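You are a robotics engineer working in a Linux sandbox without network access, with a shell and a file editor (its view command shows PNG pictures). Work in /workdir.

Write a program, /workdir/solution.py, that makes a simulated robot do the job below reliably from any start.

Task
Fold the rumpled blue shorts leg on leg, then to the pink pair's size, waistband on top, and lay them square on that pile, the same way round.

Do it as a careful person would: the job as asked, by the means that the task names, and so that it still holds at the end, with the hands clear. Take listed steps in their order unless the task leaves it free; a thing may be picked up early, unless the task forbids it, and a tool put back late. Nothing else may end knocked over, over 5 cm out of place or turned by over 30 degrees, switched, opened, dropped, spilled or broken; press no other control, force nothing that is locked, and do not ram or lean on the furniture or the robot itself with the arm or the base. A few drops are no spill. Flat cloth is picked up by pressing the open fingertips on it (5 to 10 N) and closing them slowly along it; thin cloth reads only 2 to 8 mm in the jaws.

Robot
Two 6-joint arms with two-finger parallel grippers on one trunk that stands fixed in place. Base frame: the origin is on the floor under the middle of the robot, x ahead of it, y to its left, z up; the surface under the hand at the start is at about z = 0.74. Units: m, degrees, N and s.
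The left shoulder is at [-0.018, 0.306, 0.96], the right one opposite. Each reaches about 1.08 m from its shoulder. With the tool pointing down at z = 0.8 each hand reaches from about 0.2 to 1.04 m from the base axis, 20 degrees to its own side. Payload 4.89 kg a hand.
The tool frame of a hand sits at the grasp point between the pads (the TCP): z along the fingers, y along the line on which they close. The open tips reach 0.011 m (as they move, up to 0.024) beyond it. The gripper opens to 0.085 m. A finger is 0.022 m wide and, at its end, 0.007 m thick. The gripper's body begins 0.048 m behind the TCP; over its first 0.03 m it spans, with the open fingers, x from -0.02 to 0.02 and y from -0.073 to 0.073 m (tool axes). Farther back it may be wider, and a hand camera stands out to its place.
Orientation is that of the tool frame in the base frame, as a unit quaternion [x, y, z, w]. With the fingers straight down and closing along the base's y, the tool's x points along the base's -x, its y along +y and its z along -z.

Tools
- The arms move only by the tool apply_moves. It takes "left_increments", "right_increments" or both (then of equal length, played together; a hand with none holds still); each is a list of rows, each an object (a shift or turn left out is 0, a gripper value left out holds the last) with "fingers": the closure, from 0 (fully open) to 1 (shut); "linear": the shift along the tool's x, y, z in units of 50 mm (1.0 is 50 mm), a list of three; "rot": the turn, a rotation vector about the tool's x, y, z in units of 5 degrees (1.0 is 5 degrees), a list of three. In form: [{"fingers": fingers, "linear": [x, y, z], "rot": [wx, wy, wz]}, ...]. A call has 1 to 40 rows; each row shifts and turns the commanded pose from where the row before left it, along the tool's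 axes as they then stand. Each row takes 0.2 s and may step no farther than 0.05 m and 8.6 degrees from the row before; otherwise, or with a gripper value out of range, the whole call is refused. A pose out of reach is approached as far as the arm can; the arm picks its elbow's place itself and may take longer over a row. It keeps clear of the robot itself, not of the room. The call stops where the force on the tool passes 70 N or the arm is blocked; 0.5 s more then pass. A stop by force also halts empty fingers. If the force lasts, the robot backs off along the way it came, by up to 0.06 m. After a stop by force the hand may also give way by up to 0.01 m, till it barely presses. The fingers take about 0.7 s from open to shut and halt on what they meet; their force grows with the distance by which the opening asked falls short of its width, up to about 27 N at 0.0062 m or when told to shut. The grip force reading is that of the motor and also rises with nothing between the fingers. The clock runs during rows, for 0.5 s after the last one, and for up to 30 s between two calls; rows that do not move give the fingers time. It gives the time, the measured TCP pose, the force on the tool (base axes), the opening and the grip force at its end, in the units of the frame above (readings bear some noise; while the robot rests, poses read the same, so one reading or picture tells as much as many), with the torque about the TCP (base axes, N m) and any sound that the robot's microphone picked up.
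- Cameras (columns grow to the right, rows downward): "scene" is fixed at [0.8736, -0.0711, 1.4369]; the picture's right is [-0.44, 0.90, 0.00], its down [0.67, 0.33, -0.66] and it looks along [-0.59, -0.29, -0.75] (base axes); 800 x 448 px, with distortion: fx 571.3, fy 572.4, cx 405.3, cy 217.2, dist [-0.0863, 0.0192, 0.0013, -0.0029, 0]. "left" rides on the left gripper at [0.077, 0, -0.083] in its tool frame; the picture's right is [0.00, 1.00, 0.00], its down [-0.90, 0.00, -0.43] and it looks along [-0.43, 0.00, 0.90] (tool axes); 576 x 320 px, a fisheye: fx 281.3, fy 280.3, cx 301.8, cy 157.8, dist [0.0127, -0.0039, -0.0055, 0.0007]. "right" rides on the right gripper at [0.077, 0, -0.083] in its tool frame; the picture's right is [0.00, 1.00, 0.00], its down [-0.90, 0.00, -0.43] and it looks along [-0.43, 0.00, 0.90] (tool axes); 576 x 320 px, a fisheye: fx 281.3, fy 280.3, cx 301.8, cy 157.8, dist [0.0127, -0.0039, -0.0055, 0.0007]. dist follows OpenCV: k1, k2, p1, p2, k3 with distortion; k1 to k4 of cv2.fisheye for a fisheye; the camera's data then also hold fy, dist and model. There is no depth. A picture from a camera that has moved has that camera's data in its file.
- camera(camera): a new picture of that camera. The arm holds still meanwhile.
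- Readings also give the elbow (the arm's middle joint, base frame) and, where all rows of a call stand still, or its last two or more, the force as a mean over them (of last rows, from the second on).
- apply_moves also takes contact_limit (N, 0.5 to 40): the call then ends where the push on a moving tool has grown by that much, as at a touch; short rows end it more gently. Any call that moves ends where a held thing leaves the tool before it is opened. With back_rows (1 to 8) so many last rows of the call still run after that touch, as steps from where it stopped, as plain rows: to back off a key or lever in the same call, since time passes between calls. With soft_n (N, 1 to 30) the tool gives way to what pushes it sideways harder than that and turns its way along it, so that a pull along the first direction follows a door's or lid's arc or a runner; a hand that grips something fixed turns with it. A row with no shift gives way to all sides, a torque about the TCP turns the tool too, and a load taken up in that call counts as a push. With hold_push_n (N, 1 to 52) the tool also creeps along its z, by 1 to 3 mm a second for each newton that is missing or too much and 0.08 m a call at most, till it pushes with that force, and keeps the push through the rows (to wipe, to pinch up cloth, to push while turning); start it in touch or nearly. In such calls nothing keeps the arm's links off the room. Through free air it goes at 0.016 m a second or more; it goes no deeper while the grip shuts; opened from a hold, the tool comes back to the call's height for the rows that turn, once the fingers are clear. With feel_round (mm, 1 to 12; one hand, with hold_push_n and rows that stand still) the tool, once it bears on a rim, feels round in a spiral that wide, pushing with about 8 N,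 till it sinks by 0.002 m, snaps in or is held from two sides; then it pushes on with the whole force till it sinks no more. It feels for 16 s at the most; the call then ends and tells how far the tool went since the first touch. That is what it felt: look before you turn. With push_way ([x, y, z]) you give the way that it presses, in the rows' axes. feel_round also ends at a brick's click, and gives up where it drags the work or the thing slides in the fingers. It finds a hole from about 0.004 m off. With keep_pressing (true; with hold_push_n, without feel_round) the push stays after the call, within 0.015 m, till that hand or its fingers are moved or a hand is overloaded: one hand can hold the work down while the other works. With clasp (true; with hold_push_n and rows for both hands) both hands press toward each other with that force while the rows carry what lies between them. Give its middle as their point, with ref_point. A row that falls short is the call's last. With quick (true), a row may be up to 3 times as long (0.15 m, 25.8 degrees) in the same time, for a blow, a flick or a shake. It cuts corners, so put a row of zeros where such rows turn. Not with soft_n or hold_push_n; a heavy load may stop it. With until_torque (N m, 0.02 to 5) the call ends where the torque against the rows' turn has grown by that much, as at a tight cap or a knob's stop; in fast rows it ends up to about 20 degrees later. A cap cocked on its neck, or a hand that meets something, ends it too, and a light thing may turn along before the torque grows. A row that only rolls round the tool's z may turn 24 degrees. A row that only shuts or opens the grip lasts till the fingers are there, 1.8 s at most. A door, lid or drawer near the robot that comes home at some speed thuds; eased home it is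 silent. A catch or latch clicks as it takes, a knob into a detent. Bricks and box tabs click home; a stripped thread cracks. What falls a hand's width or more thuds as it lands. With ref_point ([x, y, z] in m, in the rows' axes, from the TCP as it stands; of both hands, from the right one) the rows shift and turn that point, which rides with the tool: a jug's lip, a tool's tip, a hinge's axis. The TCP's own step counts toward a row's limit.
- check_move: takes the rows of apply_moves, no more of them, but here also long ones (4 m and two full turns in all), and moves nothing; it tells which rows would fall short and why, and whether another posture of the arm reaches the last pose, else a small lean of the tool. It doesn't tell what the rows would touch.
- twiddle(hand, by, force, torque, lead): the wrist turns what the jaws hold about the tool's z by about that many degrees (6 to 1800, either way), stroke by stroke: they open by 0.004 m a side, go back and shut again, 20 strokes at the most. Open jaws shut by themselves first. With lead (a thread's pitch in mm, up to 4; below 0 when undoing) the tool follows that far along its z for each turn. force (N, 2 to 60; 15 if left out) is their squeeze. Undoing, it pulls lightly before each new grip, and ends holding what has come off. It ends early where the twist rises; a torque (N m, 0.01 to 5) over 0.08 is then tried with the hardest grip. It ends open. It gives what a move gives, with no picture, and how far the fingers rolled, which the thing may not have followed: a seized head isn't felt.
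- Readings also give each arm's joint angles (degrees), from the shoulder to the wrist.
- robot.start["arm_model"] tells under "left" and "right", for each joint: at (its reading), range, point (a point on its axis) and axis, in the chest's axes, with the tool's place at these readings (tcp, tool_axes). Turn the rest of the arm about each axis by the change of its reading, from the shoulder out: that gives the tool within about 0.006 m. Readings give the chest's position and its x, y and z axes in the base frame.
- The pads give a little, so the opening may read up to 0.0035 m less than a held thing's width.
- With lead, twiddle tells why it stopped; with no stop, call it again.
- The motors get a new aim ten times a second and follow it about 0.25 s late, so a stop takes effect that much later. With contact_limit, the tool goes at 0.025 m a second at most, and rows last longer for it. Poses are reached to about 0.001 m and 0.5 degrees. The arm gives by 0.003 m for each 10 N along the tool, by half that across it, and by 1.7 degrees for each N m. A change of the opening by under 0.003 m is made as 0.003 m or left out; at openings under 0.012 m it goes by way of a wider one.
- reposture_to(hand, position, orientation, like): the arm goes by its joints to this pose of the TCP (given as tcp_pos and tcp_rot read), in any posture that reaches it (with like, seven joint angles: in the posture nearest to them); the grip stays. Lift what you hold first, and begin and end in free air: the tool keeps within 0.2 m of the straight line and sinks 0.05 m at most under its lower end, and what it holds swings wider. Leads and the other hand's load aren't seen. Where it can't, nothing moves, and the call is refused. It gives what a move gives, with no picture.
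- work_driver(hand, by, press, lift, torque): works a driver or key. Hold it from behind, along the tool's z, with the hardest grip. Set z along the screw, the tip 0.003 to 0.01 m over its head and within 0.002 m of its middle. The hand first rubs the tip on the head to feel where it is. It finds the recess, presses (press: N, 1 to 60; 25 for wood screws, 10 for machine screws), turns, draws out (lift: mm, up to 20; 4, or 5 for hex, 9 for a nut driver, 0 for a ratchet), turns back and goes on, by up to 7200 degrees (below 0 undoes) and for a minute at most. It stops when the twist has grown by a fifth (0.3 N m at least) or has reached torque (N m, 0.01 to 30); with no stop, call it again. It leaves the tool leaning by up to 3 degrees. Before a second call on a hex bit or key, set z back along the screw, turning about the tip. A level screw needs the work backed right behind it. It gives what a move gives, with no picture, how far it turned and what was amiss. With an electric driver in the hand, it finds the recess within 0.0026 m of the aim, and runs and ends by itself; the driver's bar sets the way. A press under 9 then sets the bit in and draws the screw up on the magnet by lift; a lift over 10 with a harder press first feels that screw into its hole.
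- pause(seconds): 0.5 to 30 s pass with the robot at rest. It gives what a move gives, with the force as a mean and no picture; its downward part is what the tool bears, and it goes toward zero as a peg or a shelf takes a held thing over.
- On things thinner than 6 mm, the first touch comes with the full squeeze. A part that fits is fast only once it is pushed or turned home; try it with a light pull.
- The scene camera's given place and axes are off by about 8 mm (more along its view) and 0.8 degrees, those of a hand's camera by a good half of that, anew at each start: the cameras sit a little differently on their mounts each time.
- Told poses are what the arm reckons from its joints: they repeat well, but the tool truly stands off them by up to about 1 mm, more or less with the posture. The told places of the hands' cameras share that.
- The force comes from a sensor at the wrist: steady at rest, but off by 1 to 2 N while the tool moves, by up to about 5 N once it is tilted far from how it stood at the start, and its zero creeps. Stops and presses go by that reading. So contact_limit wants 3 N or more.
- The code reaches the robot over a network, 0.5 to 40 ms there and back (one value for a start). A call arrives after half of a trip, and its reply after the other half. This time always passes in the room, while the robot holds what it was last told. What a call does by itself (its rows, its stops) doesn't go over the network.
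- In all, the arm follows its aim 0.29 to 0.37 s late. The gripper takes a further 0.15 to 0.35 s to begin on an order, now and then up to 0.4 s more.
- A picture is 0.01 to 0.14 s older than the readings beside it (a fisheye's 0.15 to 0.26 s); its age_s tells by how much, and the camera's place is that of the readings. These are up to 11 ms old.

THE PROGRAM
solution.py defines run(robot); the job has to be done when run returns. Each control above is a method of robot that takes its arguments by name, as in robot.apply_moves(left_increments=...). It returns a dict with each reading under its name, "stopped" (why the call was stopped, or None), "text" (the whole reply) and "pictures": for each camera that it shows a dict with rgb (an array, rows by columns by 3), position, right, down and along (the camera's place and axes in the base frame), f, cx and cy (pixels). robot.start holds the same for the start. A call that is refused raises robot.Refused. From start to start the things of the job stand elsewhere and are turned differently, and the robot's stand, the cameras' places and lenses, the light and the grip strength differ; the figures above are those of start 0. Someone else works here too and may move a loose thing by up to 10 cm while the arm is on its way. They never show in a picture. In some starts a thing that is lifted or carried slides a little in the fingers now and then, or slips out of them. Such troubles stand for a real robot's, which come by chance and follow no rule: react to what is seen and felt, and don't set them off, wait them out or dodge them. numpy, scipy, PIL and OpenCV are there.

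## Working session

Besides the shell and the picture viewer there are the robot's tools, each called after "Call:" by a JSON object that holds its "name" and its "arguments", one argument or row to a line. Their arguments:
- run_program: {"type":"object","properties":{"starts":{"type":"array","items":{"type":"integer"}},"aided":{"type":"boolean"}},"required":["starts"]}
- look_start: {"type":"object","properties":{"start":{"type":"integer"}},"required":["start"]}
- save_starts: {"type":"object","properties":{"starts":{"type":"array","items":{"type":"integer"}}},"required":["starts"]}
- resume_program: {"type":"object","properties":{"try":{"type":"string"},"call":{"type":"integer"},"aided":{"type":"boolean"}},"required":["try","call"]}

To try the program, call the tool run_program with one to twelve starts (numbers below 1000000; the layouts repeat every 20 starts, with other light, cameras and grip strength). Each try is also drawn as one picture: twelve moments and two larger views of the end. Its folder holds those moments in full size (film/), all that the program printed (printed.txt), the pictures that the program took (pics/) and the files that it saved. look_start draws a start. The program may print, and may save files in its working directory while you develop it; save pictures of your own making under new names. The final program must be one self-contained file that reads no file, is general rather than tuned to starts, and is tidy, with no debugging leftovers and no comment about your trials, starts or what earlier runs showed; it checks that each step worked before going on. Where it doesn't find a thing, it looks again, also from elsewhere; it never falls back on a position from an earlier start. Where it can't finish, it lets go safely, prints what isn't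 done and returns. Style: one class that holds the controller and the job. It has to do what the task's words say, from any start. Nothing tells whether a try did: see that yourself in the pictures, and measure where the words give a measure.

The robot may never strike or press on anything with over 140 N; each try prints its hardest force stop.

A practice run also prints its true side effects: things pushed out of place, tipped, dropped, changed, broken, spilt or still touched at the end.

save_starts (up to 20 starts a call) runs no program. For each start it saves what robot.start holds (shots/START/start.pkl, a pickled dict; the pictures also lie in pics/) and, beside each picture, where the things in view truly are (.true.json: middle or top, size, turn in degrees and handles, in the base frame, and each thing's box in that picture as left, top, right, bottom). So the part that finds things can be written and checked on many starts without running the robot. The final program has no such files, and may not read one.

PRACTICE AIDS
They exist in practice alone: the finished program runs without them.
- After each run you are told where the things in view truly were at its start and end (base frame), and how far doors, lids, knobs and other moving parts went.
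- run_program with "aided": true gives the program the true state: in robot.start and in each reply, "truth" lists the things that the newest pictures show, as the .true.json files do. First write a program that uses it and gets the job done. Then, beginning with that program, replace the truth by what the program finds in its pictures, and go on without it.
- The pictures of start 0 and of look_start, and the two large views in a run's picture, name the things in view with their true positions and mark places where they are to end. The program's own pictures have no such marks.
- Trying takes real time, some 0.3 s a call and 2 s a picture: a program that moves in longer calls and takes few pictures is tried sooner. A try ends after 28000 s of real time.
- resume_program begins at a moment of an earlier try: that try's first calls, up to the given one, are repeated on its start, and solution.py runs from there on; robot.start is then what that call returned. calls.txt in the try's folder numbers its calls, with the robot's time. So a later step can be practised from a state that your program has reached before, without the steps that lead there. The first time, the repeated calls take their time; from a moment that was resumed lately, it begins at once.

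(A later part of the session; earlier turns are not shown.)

```bash
cd /workdir && sed -n 470,911p dev/main.py
```

```text
    def centre_work(self):
        self.middle = np.array([self.room.near + self.room.back, self.room.left + self.pile.centre[1] + self.pile.size[1] / 2]) / 2

    def search(self, colour, height, pictures):
        """The patch of that colour in the pictures; more are taken all over the table until it is seen whole."""
        for shift in (None, (0.1, -0.15), (-0.15, 0.15), (-0.15, -0.35), (0.15, 0.2), (0.1, -0.35)):
            if shift:
                pictures += self.look_around(self.middle + shift, 0.0)
            view = top_view(pictures, height)
            shape = patch(getattr(view, colour))
            if shape and view.seen[ndimage.maximum_filter(shape.mask, 7)].all():
                shape.creases, shape.view = creased(view, shape), view
                return shape
        raise Setback(f"the {colour} shorts are not in sight")

    def look_at_pile(self, xy):
        return self.look({"right": xy + [0, 0.07]}, {"right": 0.0}, 0.5)

    def see_pile(self, about):
        pink = self.search("pink", PILE - 0.004, self.look_at_pile(about))
        pile = find_pile(pink)
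        if self.pile and (np.abs(pile.size - self.pile.size).max() > 0.015 or min(pile.up @ self.pile.up, pile.out @ self.pile.out) < 0):
            raise Setback("the pile is partly hidden")
        self.pile = pile
        return pink

    def survey(self):
        """The shorts on the table; the pile is looked at again if it shows where it should not."""
        shorts = self.search("blue", 0.008, self.look_around(self.middle - [0.05, 0]))
        pink = patch(shorts.view.pink)
        if pink and off_pile(self.pile, pink.outline).max() > 0.03:
            self.see_pile(self.pile.centre)
            if not self.drawn:
                self.centre_work()
        return shorts

    # Holding cloth

    def pinchable(self, xy):
        """Whether the fingers keep clear there of the table's edge, the wall, the other things and the pile's edge."""
        return (self.room.near + 0.025 < xy[0] < self.room.back - 0.04 and xy[1] < self.room.left - 0.045
                and not -0.04 < off_pile(self.pile, xy) < 0.05)

    def plan_pinches(self, grips, turn, free=0.0):
        """The best poses for {hand: (xy, heading of the jaws)} from which the hands can turn on by `turn`, and their cost."""
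        choices = []
        for h, (xy, jaws) in grips.items():
            options = []
            for flip, off, pitch in product((-90, 90), np.arange(-free, free + 1, 30.0), range(-32, 33, 8)):
                yaw = pan(h, xy) + wrap(jaws + flip + off - pan(h, xy))
                height = PILE * (off_pile(self.pile, xy) < 0.01) + 0.003 + 0.011 * abs(np.sin(np.radians(pitch)))
                pose = pose_at(xy, height, yaw, pitch * toward(yaw))
                twist = max(abs(yaw - pan(h, xy)), abs(yaw + turn + 25))
                options.append((abs(pitch) + 0.4 * abs(off) + 0.02 * twist + 10 * max(twist - 135, 0) + 1e4 * trespass({h: pose}, self.room).max(), pose))
            choices.append(sorted(options, key=lambda option: option[0])[:14])
        plans = [(dict(zip(grips, poses)), sum(costs)) for costs, poses in (zip(*pair) for pair in product(*choices))]
        return min(((poses, cost + 1e4 * trespass(poses, self.room).max()) for poses, cost in plans), key=lambda plan: plan[1])

    def pinch(self, poses, opening, thickness=0.0):
        """Presses the open fingertips on the cloth, closes them along it and lifts it a little."""
        def tips(height):
            return {h: p + [*(shortening(opening) * axes(p)[:, 2] + [0, 0, height]), 0, 0, 0] for h, p in poses.items()}

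        self.misses += 1
        self.move([tips(0.1)], opening=opening)
        self.follow([tips(0.03), tips(0.01), tips(0.003), tips(0.0)], 0.2)
        for _ in range(3):
            light = [h for h in poses if self.state[h + "_ft_force"][2] < 5.0]
            if light:
                self.send({h: [{}] * 4 for h in light}, hold_push_n=7)
        widths = [*np.linspace(opening, 0.014, int(opening / 0.008)), 0.0]
        closing = [{"fingers": 1 - b / JAW, "linear": [0, 0, (shortening(b) - shortening(a)) / 0.05]} for a, b in zip(widths, widths[1:])]
        self.send({h: closing + [{}] * 5 + [{"linear": (axes(p)[2] * rise / 0.05).tolist()} for rise in (0.002, 0.002, 0.004, 0.004, 0.008)]
                   for h, p in poses.items()})
        self.tighten(poses)
        if not all(self.holds(h) and self.state[h + "_grip_width"] > thickness for h in poses):
            raise Setback("a pinch caught too little cloth")
        self.misses = 0
        self.done.append("lifted")

    def tighten(self, hands):
        """Shuts weak grips anew."""
        for _ in range(2):
            weak = [h for h in hands if self.state[h + "_grip_force"] < 14]
            if weak:
                self.send({h: [{"fingers": 1 - (self.state[h + "_grip_width"] + 0.003) / JAW}, {"fingers": 1.0}] for h in weak})

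    def holds(self, hand):
        return 0.0002 < self.state[hand + "_grip_width"] < 0.03

    def carry(self, path, speed=0.18):
        self.move(path, speed)
        if not all(map(self.holds, path[0])):
            raise Setback("the cloth slipped out of a hand")

    def release(self, hands, opening=0.045, onward=(0.0, 0.0)):
        """Lets go, after easing any stretch that would make the cloth spring, and tips the held edge over `onward`."""
        if len(hands) == 2 and self.tension() > 1.5:
            now = {h: self.pose(h) for h in hands}
            ease = unit(now["left"][:3] - now["right"][:3]) * min(0.0005 * self.tension(), 0.008)
            self.follow([{h: now[h] - [*SIDE[h] * ease, 0, 0, 0] for h in hands}], 0.1)
        self.send({h: [{"fingers": 1 - opening / JAW}] for h in hands})
        self.let_go = [self.pose(h)[:2] for h in hands]
        self.move([self.lifted(hands, rise, onward) for rise in (0.02, 0.1)], 0.2)

    def hold(self):
        """What both hands hold, as (middle x, y, height, heading from right to left, span), and a function from such figures to poses."""
        now = {h: self.pose(h) for h in HANDS}
        line, middle = now["left"][:2] - now["right"][:2], (now["left"] + now["right"]) / 2

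        def poses(x, y, height, angle, span, tilt=0.0):
            half = span / 2 * toward(tilt)
            return {h: pose_at((x, y) + SIDE[h] * half[0] * toward(angle), height - SIDE[h] * half[1],
                               now[h][3] + wrap(angle - heading(line))) for h in HANDS}

        return np.array([*middle[:2], middle[2] - TABLE, 90 + wrap(heading(line) - 90), np.linalg.norm(line)]), poses

    def tension(self):
        line = unit(self.pose("left")[:3] - self.pose("right")[:3])
        return np.subtract(self.state["right_ft_force"], self.state["left_ft_force"]) @ line / 2

    def stand_aside(self, hand):
        y = max(self.middle[1] + 0.45, 0.3) if hand == "left" else self.middle[1] - 0.42
        self.move([{hand: pose_at((0.45, y), 0.4, 0.0)}], opening=JAW)

    # Laying the shorts out flat

    def trail(self, hand):
        """Lets the shorts hang free from one hand and draws them out along the table."""
        start = self.pose(hand)
        ends = {"left": self.room.left - 0.13, "right": self.pile.centre[1] + self.pile.size[1] / 2 + 0.09}
        first, last = (np.array([self.middle[0] - 0.08, y]) for y in (ends[OTHER[hand]] + 0.07 * SIDE[hand], ends[hand]))
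        self.carry([{hand: pose_at(start[:2], max(start[2] - TABLE, 0.45), start[3])}, {hand: pose_at(first, 0.64, start[3])}], 0.22)
        self.carry([{hand: pose_at(first + t * (last - first), height, start[3])} for t, height in ((0, 0.54), (0.2, 0.46), (1, 0.04))])
        self.release([hand])
        self.let_go = []
        self.done[-1] = "shaken out"

    def shake_out(self, grip):
        """Picks the shorts up by their top layer alone, so that whatever is folded falls open."""
        poses, _ = min((self.plan_pinches({h: grip}, 0.0, 60) for h in HANDS), key=lambda plan: plan[1])
        hand, = poses
        self.stand_aside(OTHER[hand])
        self.pinch(poses, 0.042 if self.misses else 0.03)
        self.trail(hand)

    def top_grip(self, shorts):
        """Inside the sharpest corner; after each miss it is the next sharpest, and the shorts' middle comes last."""
        points = [point for point, _ in sorted(corners(shorts), key=lambda corner: corner[1])]
        grips = [(point + 0.04 * inward(shorts, point), heading(inward(shorts, point)) + 90) for point in points]
        grips = [grip for grip in grips if self.pinchable(grip[0])]
        grips.append((min(shorts.points[::25], key=lambda p: distance(p, shorts.centre) - self.pinchable(p)), 90.0))
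        return grips[self.misses % len(grips)]

    def plan_pair(self, grips, free):
        """Shares two grips out between the hands."""
        plans = []
        for left, right in permutations(grips):
            turn = wrap(90 - heading(left[0] - right[0]))
            if abs(turn) < 125:
                poses, cost = self.plan_pinches({"left": left, "right": right}, turn, free)
                plans.append((poses, cost + 0.6 * abs(turn)))
        return min(plans, key=lambda plan: plan[1])[0]

    def spread(self, widest, slack):
        """Lifts what both hands hold, stretches it and lays it out toward the robot. Gives the span at which it was taut."""
        start, poses = self.hold()

        def level(x, height, span):
            y = np.clip(0.0, self.middle[1] - 0.045, self.middle[1] + 0.03) if slack else self.middle[1] - 0.015
            return np.array([x, min(y, self.room.left - 0.165 - span / 2), height, 90, span])

        x, span = max(self.room.near + 0.17, 0.46), start[4] - 0.005
        self.carry([poses(*start + (level(x, 0.53, span) - start) * [t, t, rise, t, 1])
                    for t, rise in ((0.05, 0.2), (0.25, 0.45), (0.5, 0.7), (0.75, 0.9), (1, 1))], 0.22)
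        while span < widest and self.tension() < 2.2:
            span += 0.025 if slack and self.tension() < 1.0 else 0.007
            self.carry([poses(*level(x, 0.53, span))])
        taut = span - 0.0008 * self.tension()
        span = min(taut - slack, 0.6)
        narrowing = max(span - 2 * (self.room.left - self.middle[1] - 0.125), 0)
        kind = "waist" if not slack else "wide" if taut > 0.45 else "narrow"
        end = max(self.room.near + 0.105, 0.35) if kind == "wide" else max(self.room.near + 0.05, 0.32)
        end = min(end, max(self.room.near + 0.04, 0.52))
        far = min(workable(poses(*level(end + 0.56, 0.5, span)), self.room)["left"][0], 1.03)
        self.carry([poses(*level(far + (end - far) * t, height, span - narrowing * t * t) + [0, aside, 0, 0, 0])
                    for t, height, aside in SWEEPS[kind]], 0.48)
        self.release(HANDS)
        return taut

    def corner_grip(self, shorts, point, angle):
        """A sharp corner is pinched from both its edges, a blunt one across its edge; each miss moves the grip inward."""
        way = inward(shorts, point)
        depth, jaws = (0.022, 90) if (angle < 115) == (self.misses % 2 == 0) else (0.016, 0)
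        for more in (0.0, 0.015, 0.03):
            xy = point + (depth + 0.008 * self.misses + more) * way
            if self.pinchable(xy):
                return xy, heading(way) + jaws
        return None

    def open_out(self, shorts, again=False):
        """Spreads the shorts by two sharp corners far apart along one side: new ones, or `again` by those last held."""
        def merit(pair):
            (a, angle_a), (b, angle_b) = pair
            reused = sum(any(distance(p, held) < 0.07 for held in self.let_go) for p in (a, b))
            aside = abs((shorts.centre - a) @ left_of(unit(b - a)))
            return distance(a, b) + aside - 0.002 * (max(angle_a, 95) + max(angle_b, 95)) + (0.11 if again else -0.11) * reused

        usable = [corner for corner in corners(shorts) if self.corner_grip(shorts, *corner)]
        pairs = [pair for pair in combinations(usable, 2) if distance(pair[0][0], pair[1][0]) > 0.22]
        for pair in sorted(pairs, key=merit, reverse=True)[:5]:
            poses = self.plan_pair([self.corner_grip(shorts, *corner) for corner in pair], 60)
            if trespass(poses, self.room).max() < 0.008:
                self.pinch(poses, 0.04)
                taut = self.spread(0.66, 0.015)
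                self.done[-1] = "opened by the hems" if taut > 0.595 else "opened"
                return
        self.shake_out(self.top_grip(shorts))

    def waist_grips(self, waist):
        """Grips across the waistband, near its ends."""
        return [(end + 0.022 * unit(waist.middle - end) + (0.012 + 0.006 * self.misses) * waist.down, heading(waist.down))
                for end in waist.ends]

    def lay_flat(self, shorts, waist):
        """Spreads the shorts by the ends of their waistband, or by other corners if those are out of reach."""
        grips = self.waist_grips(waist)
        poses = self.plan_pair(grips, 30)
        if trespass(poses, self.room).max() > 0.008 or not all(self.pinchable(xy) for xy, _ in grips):
            self.open_out(shorts)
            return
        self.pinch(poses, 0.04)
        self.spread(0.365, 0.0)
        self.done[-1] = "laid flat"

    # Folding

    def fold_legs(self, shorts, waist):
        """Lifts the shorts by their centre line, waistband high, so that the legs fall together, and lays them on their side."""
        down = unit(waist.crotch - waist.middle)
        grips = {"left": (waist.crotch - (0.016 + 0.006 * self.misses) * down, heading(down) + 90),
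                 "right": (waist.middle + (0.02 if lies_front_up(shorts, waist) else 0.038) * down, heading(down) + 90)}
        angle, tilt, depth = 68, 30, 0.46
        self.pinch(self.plan_pinches(grips, angle - heading(down))[0], 0.048)
        start, poses = self.hold()
        span, way = start[4], toward(angle - 90)
        reach, drop = span * toward(tilt)
        aside = np.clip(self.room_needed() - 0.11, 0.0, 0.042)
        end = [min(self.room.back - 0.125, 0.96), self.middle[1] - 0.19 + aside] + reach / 2 * toward(angle)
        top = np.array([*end - way * (depth + 0.09), depth + 0.035 - drop / 2, angle, span])
        lift = ((0, 0.25, 0), (0, 0.55, 0.1), (0.1, 0.95, 0.3), (0.5, 1, 0.65), (1, 1, 1))
        self.carry([poses(*start + (top - start) * [t, t, rise, turn, 1], tilt) for t, rise, turn in lift])
        brush = [poses(*top + [*way * ahead, -sink, 0, 0], tilt) for ahead, sink in ((0.0, 0.025), (0.15, 0.095))]
        low = poses(*end - way * drop, 0.01 + drop / 2, angle, span, tilt)
        self.carry([*brush, low, {**low, "right": low["right"] + [*way * drop, -drop, 0, 0, 0]}], 0.16)
        self.release(HANDS, 0.03, (0.03, 0.0))
        self.done[-1] = "leg on leg"

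    def fold_grips(self, shorts, axis):
        """Grips near both ends of the line at which the shorts fold to the pile's length and width."""
        length, width = self.pile.size
        folds = []
        for flare in np.arange(14.0, 16.6, 0.5):
            down = toward(heading(axis) - flare)
            along, across = shorts.outline @ down, shorts.outline @ left_of(down)
            fold = np.percentile(along, 1) + length - 0.008
            ends = across[np.abs(along - fold) < 0.012]
            inner, outer = ends[ends < ends.mean()].mean(), ends[ends > ends.mean()].mean()
            grips = {h: (fold * down + at * left_of(down), heading(down)) for h, at in zip(HANDS, (inner + 0.035, outer - 0.03))}
            folds.append((abs(across.max() - inner + 0.005 - width), grips))
        return min(folds, key=lambda fold: fold[0])[1]

    def lay_path(self, centre, span):
        """Holds along which the hanging, folded shorts are laid on a pile there."""
        length, width = self.pile.size
        fold = centre - (length / 2 - 0.022) * self.pile.up + (span / 2 + 0.039 - width / 2) * self.pile.out
        return [(*fold + ahead * self.pile.up, PILE + height, heading(-self.pile.out), span)
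                for ahead, height in ((0.285, 0.295), (0.27, 0.255), (0.14, 0.125), (0.0, 0.015))]

    def fold_onto_pile(self, shorts, axis):
        """Lifts the shorts across the hips, so that they fold to size, and lays them on the pile, waistband on top."""
        grips = self.fold_grips(shorts, axis)
        line = grips["left"][0] - grips["right"][0]
        self.pinch(self.plan_pinches(grips, wrap(heading(-self.pile.out) - heading(line)))[0], 0.065, 0.0045)
        start, poses = self.hold()
        top, *rest = self.lay_path(self.pile.centre, start[4] + 0.005)
        self.carry([poses(*start + (top - start) * [t, t, rise, turn, rise])
                    for t, rise, turn in ((0, 0.4, 0), (0, 0.85, 0), (0.05, 1, 0.3), (0.3, 1, 0.6), (0.7, 1, 0.9), (1, 1, 1))], 0.16)
        self.done[-1] = "on the pile"
        self.carry([poses(*hold) for hold in rest], 0.12)
        self.release(HANDS, 0.05)

    # Bringing the pile within reach of both hands

    def room_needed(self):
        """How far the pile has to come out along the table for both hands to work over it."""
        def fits(hold, most):
            x, y, height, angle, span = hold
            poses = leaned({h: pose_at((x, y) + SIDE[h] * span / 2 * toward(angle), height, -90) for h in HANDS}, self.room)
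            return trespass(poses, self.room).max() < 0.005 and all(np.linalg.norm(p[4:]) < most for p in poses.values())

        for shift in (0.0, *np.arange(0.06, 0.25, 0.02)):
            leans = np.array([45, 45, 35, 25]) + (0 if shift else 8)
            if all(map(fits, self.lay_path(self.pile.centre + [0, shift], 0.21), leans)):
                break
        return shift

    def draw_pile(self, by):
        """Slides the pile to the left under the right hand's fingertips."""
        if self.home is None:
            self.home = self.pile.centre
        spot = self.pile.centre + [-0.005, 0.045]
        self.move([{"right": pose_at(spot, PILE + 0.08, -90)}], opening=JAW)
        self.follow([{"right": pose_at(spot, PILE - shortening(JAW), -90)}], 0.1)
        self.send({"right": [{}] * 5}, hold_push_n=16)
        count = int(by / 0.014) + 1
        self.drawn = True
        self.send({"right": [{"linear": (axes(self.pose("right"))[1] * (by + 0.008) / count / 0.05).tolist()}] * count}, hold_push_n=16)
        self.pile.centre = self.pile.centre + [0, by]
        self.move([self.lifted(["right"], 0.1)], 0.2)
        self.see_pile(self.pile.centre)

    def push_pile_home(self):
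        """Pushes the pile back to its place by its side."""
        def tips(centre, gap, height):
            return {"right": pose_at(centre + [-0.009, self.pile.outline[:, 1].max() + gap], height, -90, (0, -25))}

        self.move([tips(self.pile.centre, 0.045, 0.12)], opening=JAW)
        self.follow([tips(self.pile.centre, 0.045, 0.002)], 0.15)
        self.follow([tips(self.home, 0.005, 0.002)], 0.06)
        self.pile.centre, self.drawn = self.home, False
        self.follow([tips(self.home, 0.05, 0.01), tips(self.home, 0.06, 0.15)], 0.2)

    # The job

    def see_packet(self):
        return self.search("blue", PILE + 0.01, self.look_at_pile(self.pile.centre))

    def finish(self):
        """Checks the shorts on the pile and puts the pile back. If they do not lie neatly, takes them off again."""
        limit = min(0.7 + self.steps / 100, 1.0)
        self.stand_aside("left")
        packet = self.see_packet()
        neat = untidiness(packet, self.pile) < limit
        if self.drawn:
            self.push_pile_home()
            packet = self.see_packet()
            neat = neat and untidiness(packet, self.pile) < limit + 0.25
        if neat or self.steps > LAST_REDO:
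            self.done.append("neat" if neat else "left untidy on the pile")
            return
        self.done.append("found untidy")
        waistband = self.pile.centre + (self.pile.size[0] / 2 - 0.035) * self.pile.up
        if distance(packet.points, waistband).min() < 0.01:
            self.shake_out((waistband, heading(self.pile.out)))

    def fold_to_size(self, shorts, leeway):
        """Brings the pile within reach, or, once it is, folds the shorts onto it."""
        axis = find_strip(shorts, min(leeway, 1.4) + 0.2 * self.drawn)
        if axis is None or self.misses >= 3:
            self.done.append("found untidy")
            self.misses = 0
            return
        if not self.drawn:
            self.see_pile(self.pile.centre)
            shift = self.room_needed()
            if shift:
                self.draw_pile(shift)
                return
        self.fold_onto_pile(shorts, axis)

    def work_toward_leg_on_leg(self, shorts, leeway):
        last = self.done[-1]
        waist = find_waistband(shorts) if self.misses < 3 else None
        in_vain = waist and last == "laid flat" and (distance(*waist.ends) < 0.335 or self.done[-2] == last)
        bunched = shorts.area < 0.09 and last not in ("found", "shaken out")
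        again = last == "opened by the hems" and self.done[-2] != last and shorts.area > 0.145
        circling = (all(step.startswith("opened") for step in self.done[-4:])
                    or all(step.startswith(("opened", "laid")) for step in self.done[-7:]))
        if waist and lies_flat(shorts, waist, leeway + self.misses):
            self.fold_legs(shorts, waist)
        elif waist and not in_vain:
            self.lay_flat(shorts, waist)
        elif bunched or last == "found untidy" or self.misses >= 3 or (circling and not again):
            self.shake_out(self.top_grip(shorts))
        else:
            self.open_out(shorts, again)

    def advance(self):
        """Looks at the shorts and does the step that they call for."""
        leeway = min(1 + self.steps / 40, 2.0)
        if self.done[-1] == "sought":
            self.get_bearings()
        elif self.done[-1] == "on the pile":
            self.finish()
        elif self.done[-1] == "leg on leg":
            self.fold_to_size(self.survey(), leeway)
        elif self.drawn:
            self.stand_aside("left")
            self.push_pile_home()
        else:
            self.work_toward_leg_on_leg(self.survey(), leeway)

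    def recover(self):
        """Lays down whatever still hangs from a hand, lets go and lifts the hands clear."""
        for attempt in range(5):
            hanging = [h for h in HANDS if self.holds(h) and self.pose(h)[2] > TABLE + 0.15]
            try:
                if hanging and attempt < 2:
                    self.send({OTHER[hanging[0]]: [{"fingers": 0.0}]})
                    self.stand_aside(OTHER[hanging[0]])
                    self.trail(hanging[0])
                else:
                    self.send({h: [{"fingers": 0.4}] for h in HANDS})
                    self.move([self.lifted(HANDS, 0.1)], 0.2)
                return
            except (Setback, self.robot.Refused) as trouble:
                print("While letting go:", trouble)

    def work(self):
        setbacks = 0
        while (self.done[-1] not in ("neat", "left untidy on the pile")
               and self.steps < MOST_STEPS + 3 * self.drawn and setbacks < MOST_SETBACKS):
            self.steps += 1
            try:
                self.advance()
                setbacks = 0
            except (Setback, self.robot.Refused) as trouble:
                print("Setback:", trouble)
                setbacks += 1
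                self.recover()
        if self.done[-1] == "neat":
            print("Done: the blue shorts lie neatly folded on the pile.")
        else:
            print("Not done: the blue shorts do not lie neatly folded on the pile; they were last", self.done[-1])
        if self.drawn:
            print("Not done: the pile is not back in its place.")


def run(robot):
    ShortsFolder(robot).work()
```

```bash
cd /workdir; cat dev/t_dev.py; cat dev/sw.py; cat dev/hh.py; cat dev/wl.py; cat dev/sum.py
```

```text
MOST_STEPS=STEPS_DEV
def print(*a,file=None):
    import builtins
    builtins.print(*a,file=file) if file else note('PRINT',*[str(k)[:150] for k in a])
_ut=untidiness
def untidiness(p,pile):
    o=on_pile(pile,p.outline);b=np.array([-o.min(0),o.max(0)])-pile.size/2;u=_ut(p,pile)
    note('PACKET %.2f'%u,'near,left,far,right',(b.ravel()*1000).round(),'size',np.ptp(o,axis=0).round(3),'apart %.4f'%distance(p.outline[:,None],pile.centre+pile.outline).min(1).mean(),'creases %.0f'%(len(p.creases)*.04),'t',SPY.t)
    show(JOB,'end %.2f'%u,None,lines=[(pile.centre+pile.outline)[::5]],box=(pile.centre,.22));return u
class Dev(ShortsFolder):
    def survey(j):
        s=super().survey();v=VIEW;globals()['VIEW']=s.view;w=find_waistband(s);cs=corners(s);st=j.done[-1]=='leg on leg'
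        what=('strip' if find_strip(s,min(1+j.steps/40,1.4)+.2*j.drawn) is not None else 'badstrip') if st else 'flat' if w and lies_flat(s,w,min(1+j.steps/40,2)+j.misses) else 'waist' if w else 'heap'
        note('STATE',j.done[-1],'->',what,'t %.0f'%SPY.t,'area %.3f'%s.area,'creases %.0f'%(len(s.creases)*.04),[int(a) for _,a in cs],w and np.round([distance(*w.ends),distance(w.middle,w.crotch),w.bulge],3),w and ('FRONT' if lies_front_up(s,w) else 'BACK'))
        show(j,what+' %.3f c%.0f '%(s.area,len(s.creases)*.04)+j.done[-1].split()[-1],s,[p for p,_ in cs],[[*w.ends,w.crotch]] if w else [])
        return s
    def get_bearings(j):
        super().get_bearings();r=j.room;c=j.pile.centre
        note('pile',c.round(4),j.pile.size.round(3),round(heading(j.pile.up),1),'room',np.round([r.near-c[0],r.back-c[0],r.side-c[1],r.left-c[1]],3))
        note({h:(m*1000).round(1).tolist() for h,m in j.errors.items()})
    def see_pile(j,a):
        r=super().see_pile(a);note('seen pile',j.pile.centre.round(4),j.pile.size.round(3),round(heading(j.pile.up),1));return r
    def spread(j,*a):
        t=super().spread(*a);note('taut %.3f'%t);return t
def run(robot):
    global JOB
    robot=Spy(robot);JOB=Dev(robot)
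    try: JOB.work()
    except Exception: note(_tb.format_exc())
    note('DONE',JOB.done,'t',robot.t)
import sys;sys.path.insert(0,'/workdir/dev')
from off import *
from main import *
def job(k):
    P=np.array(PILES[k]);j=M.ShortsFolder(NS(start={}));j.room=NS(near=P[0]-.222,back=P[0]+.46,side=P[1]-.18,left=P[1]+.85);j.pile=NS(centre=P,size=np.array([.268,.302]),up=np.array([1,0.]),out=np.array([0,-1.]));j.centre_work();return j
def sim(k,span,slack,yaws=(0,0)):
    j=job(k);cur={h:pose_at((j.middle[0],j.middle[1]+SIDE[h]*span/2),.02,y) for h,y in zip(HANDS,yaws)}
    j.pose=lambda h:cur[h];j.holds=lambda h:True;j.tension=lambda:3;j.release=lambda *a:0
    def follow(path,speed,opening=None):
        t=0;o=[]
        for g in path:
            t+=.2*(int(max(max(distance(g[h][:3],cur[h][:3])/(.2*speed),distance(g[h][3:],cur[h][3:])/(15 if speed>.22 else 7)) for h in g))+1);cur.update(g)
            o.append('%.1f:(%.2f %.2f %.0f)'%(t,g['left'][0],g['left'][2]-TABLE,g['left'][4]))
        if speed>.23: print(k,span,*o)
    j.follow=follow;j.spread(span,slack)
if __name__=='__main__':
    for k in (1,12,9,7,18):
        sim(k,.6,.015);sim(k,.33,.015);sim(k,.33,0)
import sys,pickle;sys.path.insert(0,'/workdir/dev')
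from off import *
rows=[]
for run in sys.argv[1:]:
  for d,n,tag,s,T in pickle.load(open(f'/tmp/db{run}.pkl','rb')):
    if T[0] is None: continue
    H1,H2,W1,W2,N=T[0];P=pile(d)
    if max(H1[0],H2[0])>P[0]+.02 or abs(H1[1]-H2[1])<.38 or min(W1[0],W2[0])<H1[0]+.25: continue
    taut=var=None
    for l in open(f'runs/{d}/log.txt'):
        if '# taut' in l: taut=float(l.split()[2])
        if 'PRINT var' in l: var=l.split('var')[1].strip()
        if l.startswith(f'[{n}]'): break
    t=[round(M.distance(s.outline,p[:2]).min()*1000) for p in sorted((W1,W2),key=lambda p:-p[1])+[N]]
    rows.append((var or '',P[0],d[:3]+d[9:].rjust(4),n,taut,'A' if H1[1]>H2[1] else 'B',t,round(s.outline[:,0].max()-s.outline[:,0].min(),2),tag))
for r in sorted(rows): print(*r)
import sys,pickle;sys.path.insert(0,'/workdir/dev')
from off import *
out=[]
for n in sys.argv[1:]:
    R=pickle.load(open(f'/tmp/db{n}.pkl','rb'))
    for (d,c,tag,s,(t,_)),(d2,c2,tag2,s2,(t2,_2)) in zip(R,R[1:]):
        if d!=d2 or tag!='waist' or t is None or 'strip' in tag2 or c2-c<13: continue
        w=M.find_waistband(s)
        if not w: continue
        cs=M.corners(s);ang=[min(cs,key=lambda k:M.distance(k[0],e))[1] for e in w.ends]
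        off=[];
        for e in w.ends:
            W=t[2:4][np.argmin(M.distance(t[2:4,:2],e))];off.append((round((W[:2]-e)@M.unit(w.middle-e)*1000),round((W[:2]-e)@w.down*1000),round(W[2]*1000-740)))
        out.append((M.distance(*w.ends),f"{d.replace('_start','.')} A{s.area:.2f} ang {ang[0]:.0f} {ang[1]:.0f} {off} -> {tag2} A{s2.area:.3f} c{s2.creases:.0f} WW{M.distance(t2[2,:2],t2[3,:2]):.2f}"))
for L,o in sorted(out): print('%.3f'%L,o)
import glob,sys,re
for d in sorted(glob.glob(f'runs/{sys.argv[1]}_*'),key=lambda d:int(d.split('start')[1])):
    if len(sys.argv)>2 and d.split('start')[1] not in sys.argv[2:]: continue
    o=[]
    for l in open(d+'/log.txt'):
        if 'STATE' in l: o.append(l.split('-> ')[1].split()[0])
        elif '# taut' in l: o.append('('+l.split()[2][1:]+')')
        elif 'PACKET' in l: o.append('\n    P'+l[10:].replace('near,left,far,right','').strip())
        elif 'PRINT' in l: o.append('<'+l[10:].replace('Setback: ','').strip()[:45]+'>')
        elif 'Traceback' in l: o.append('CRASH')
    print(d.split('start')[1],*o)
```

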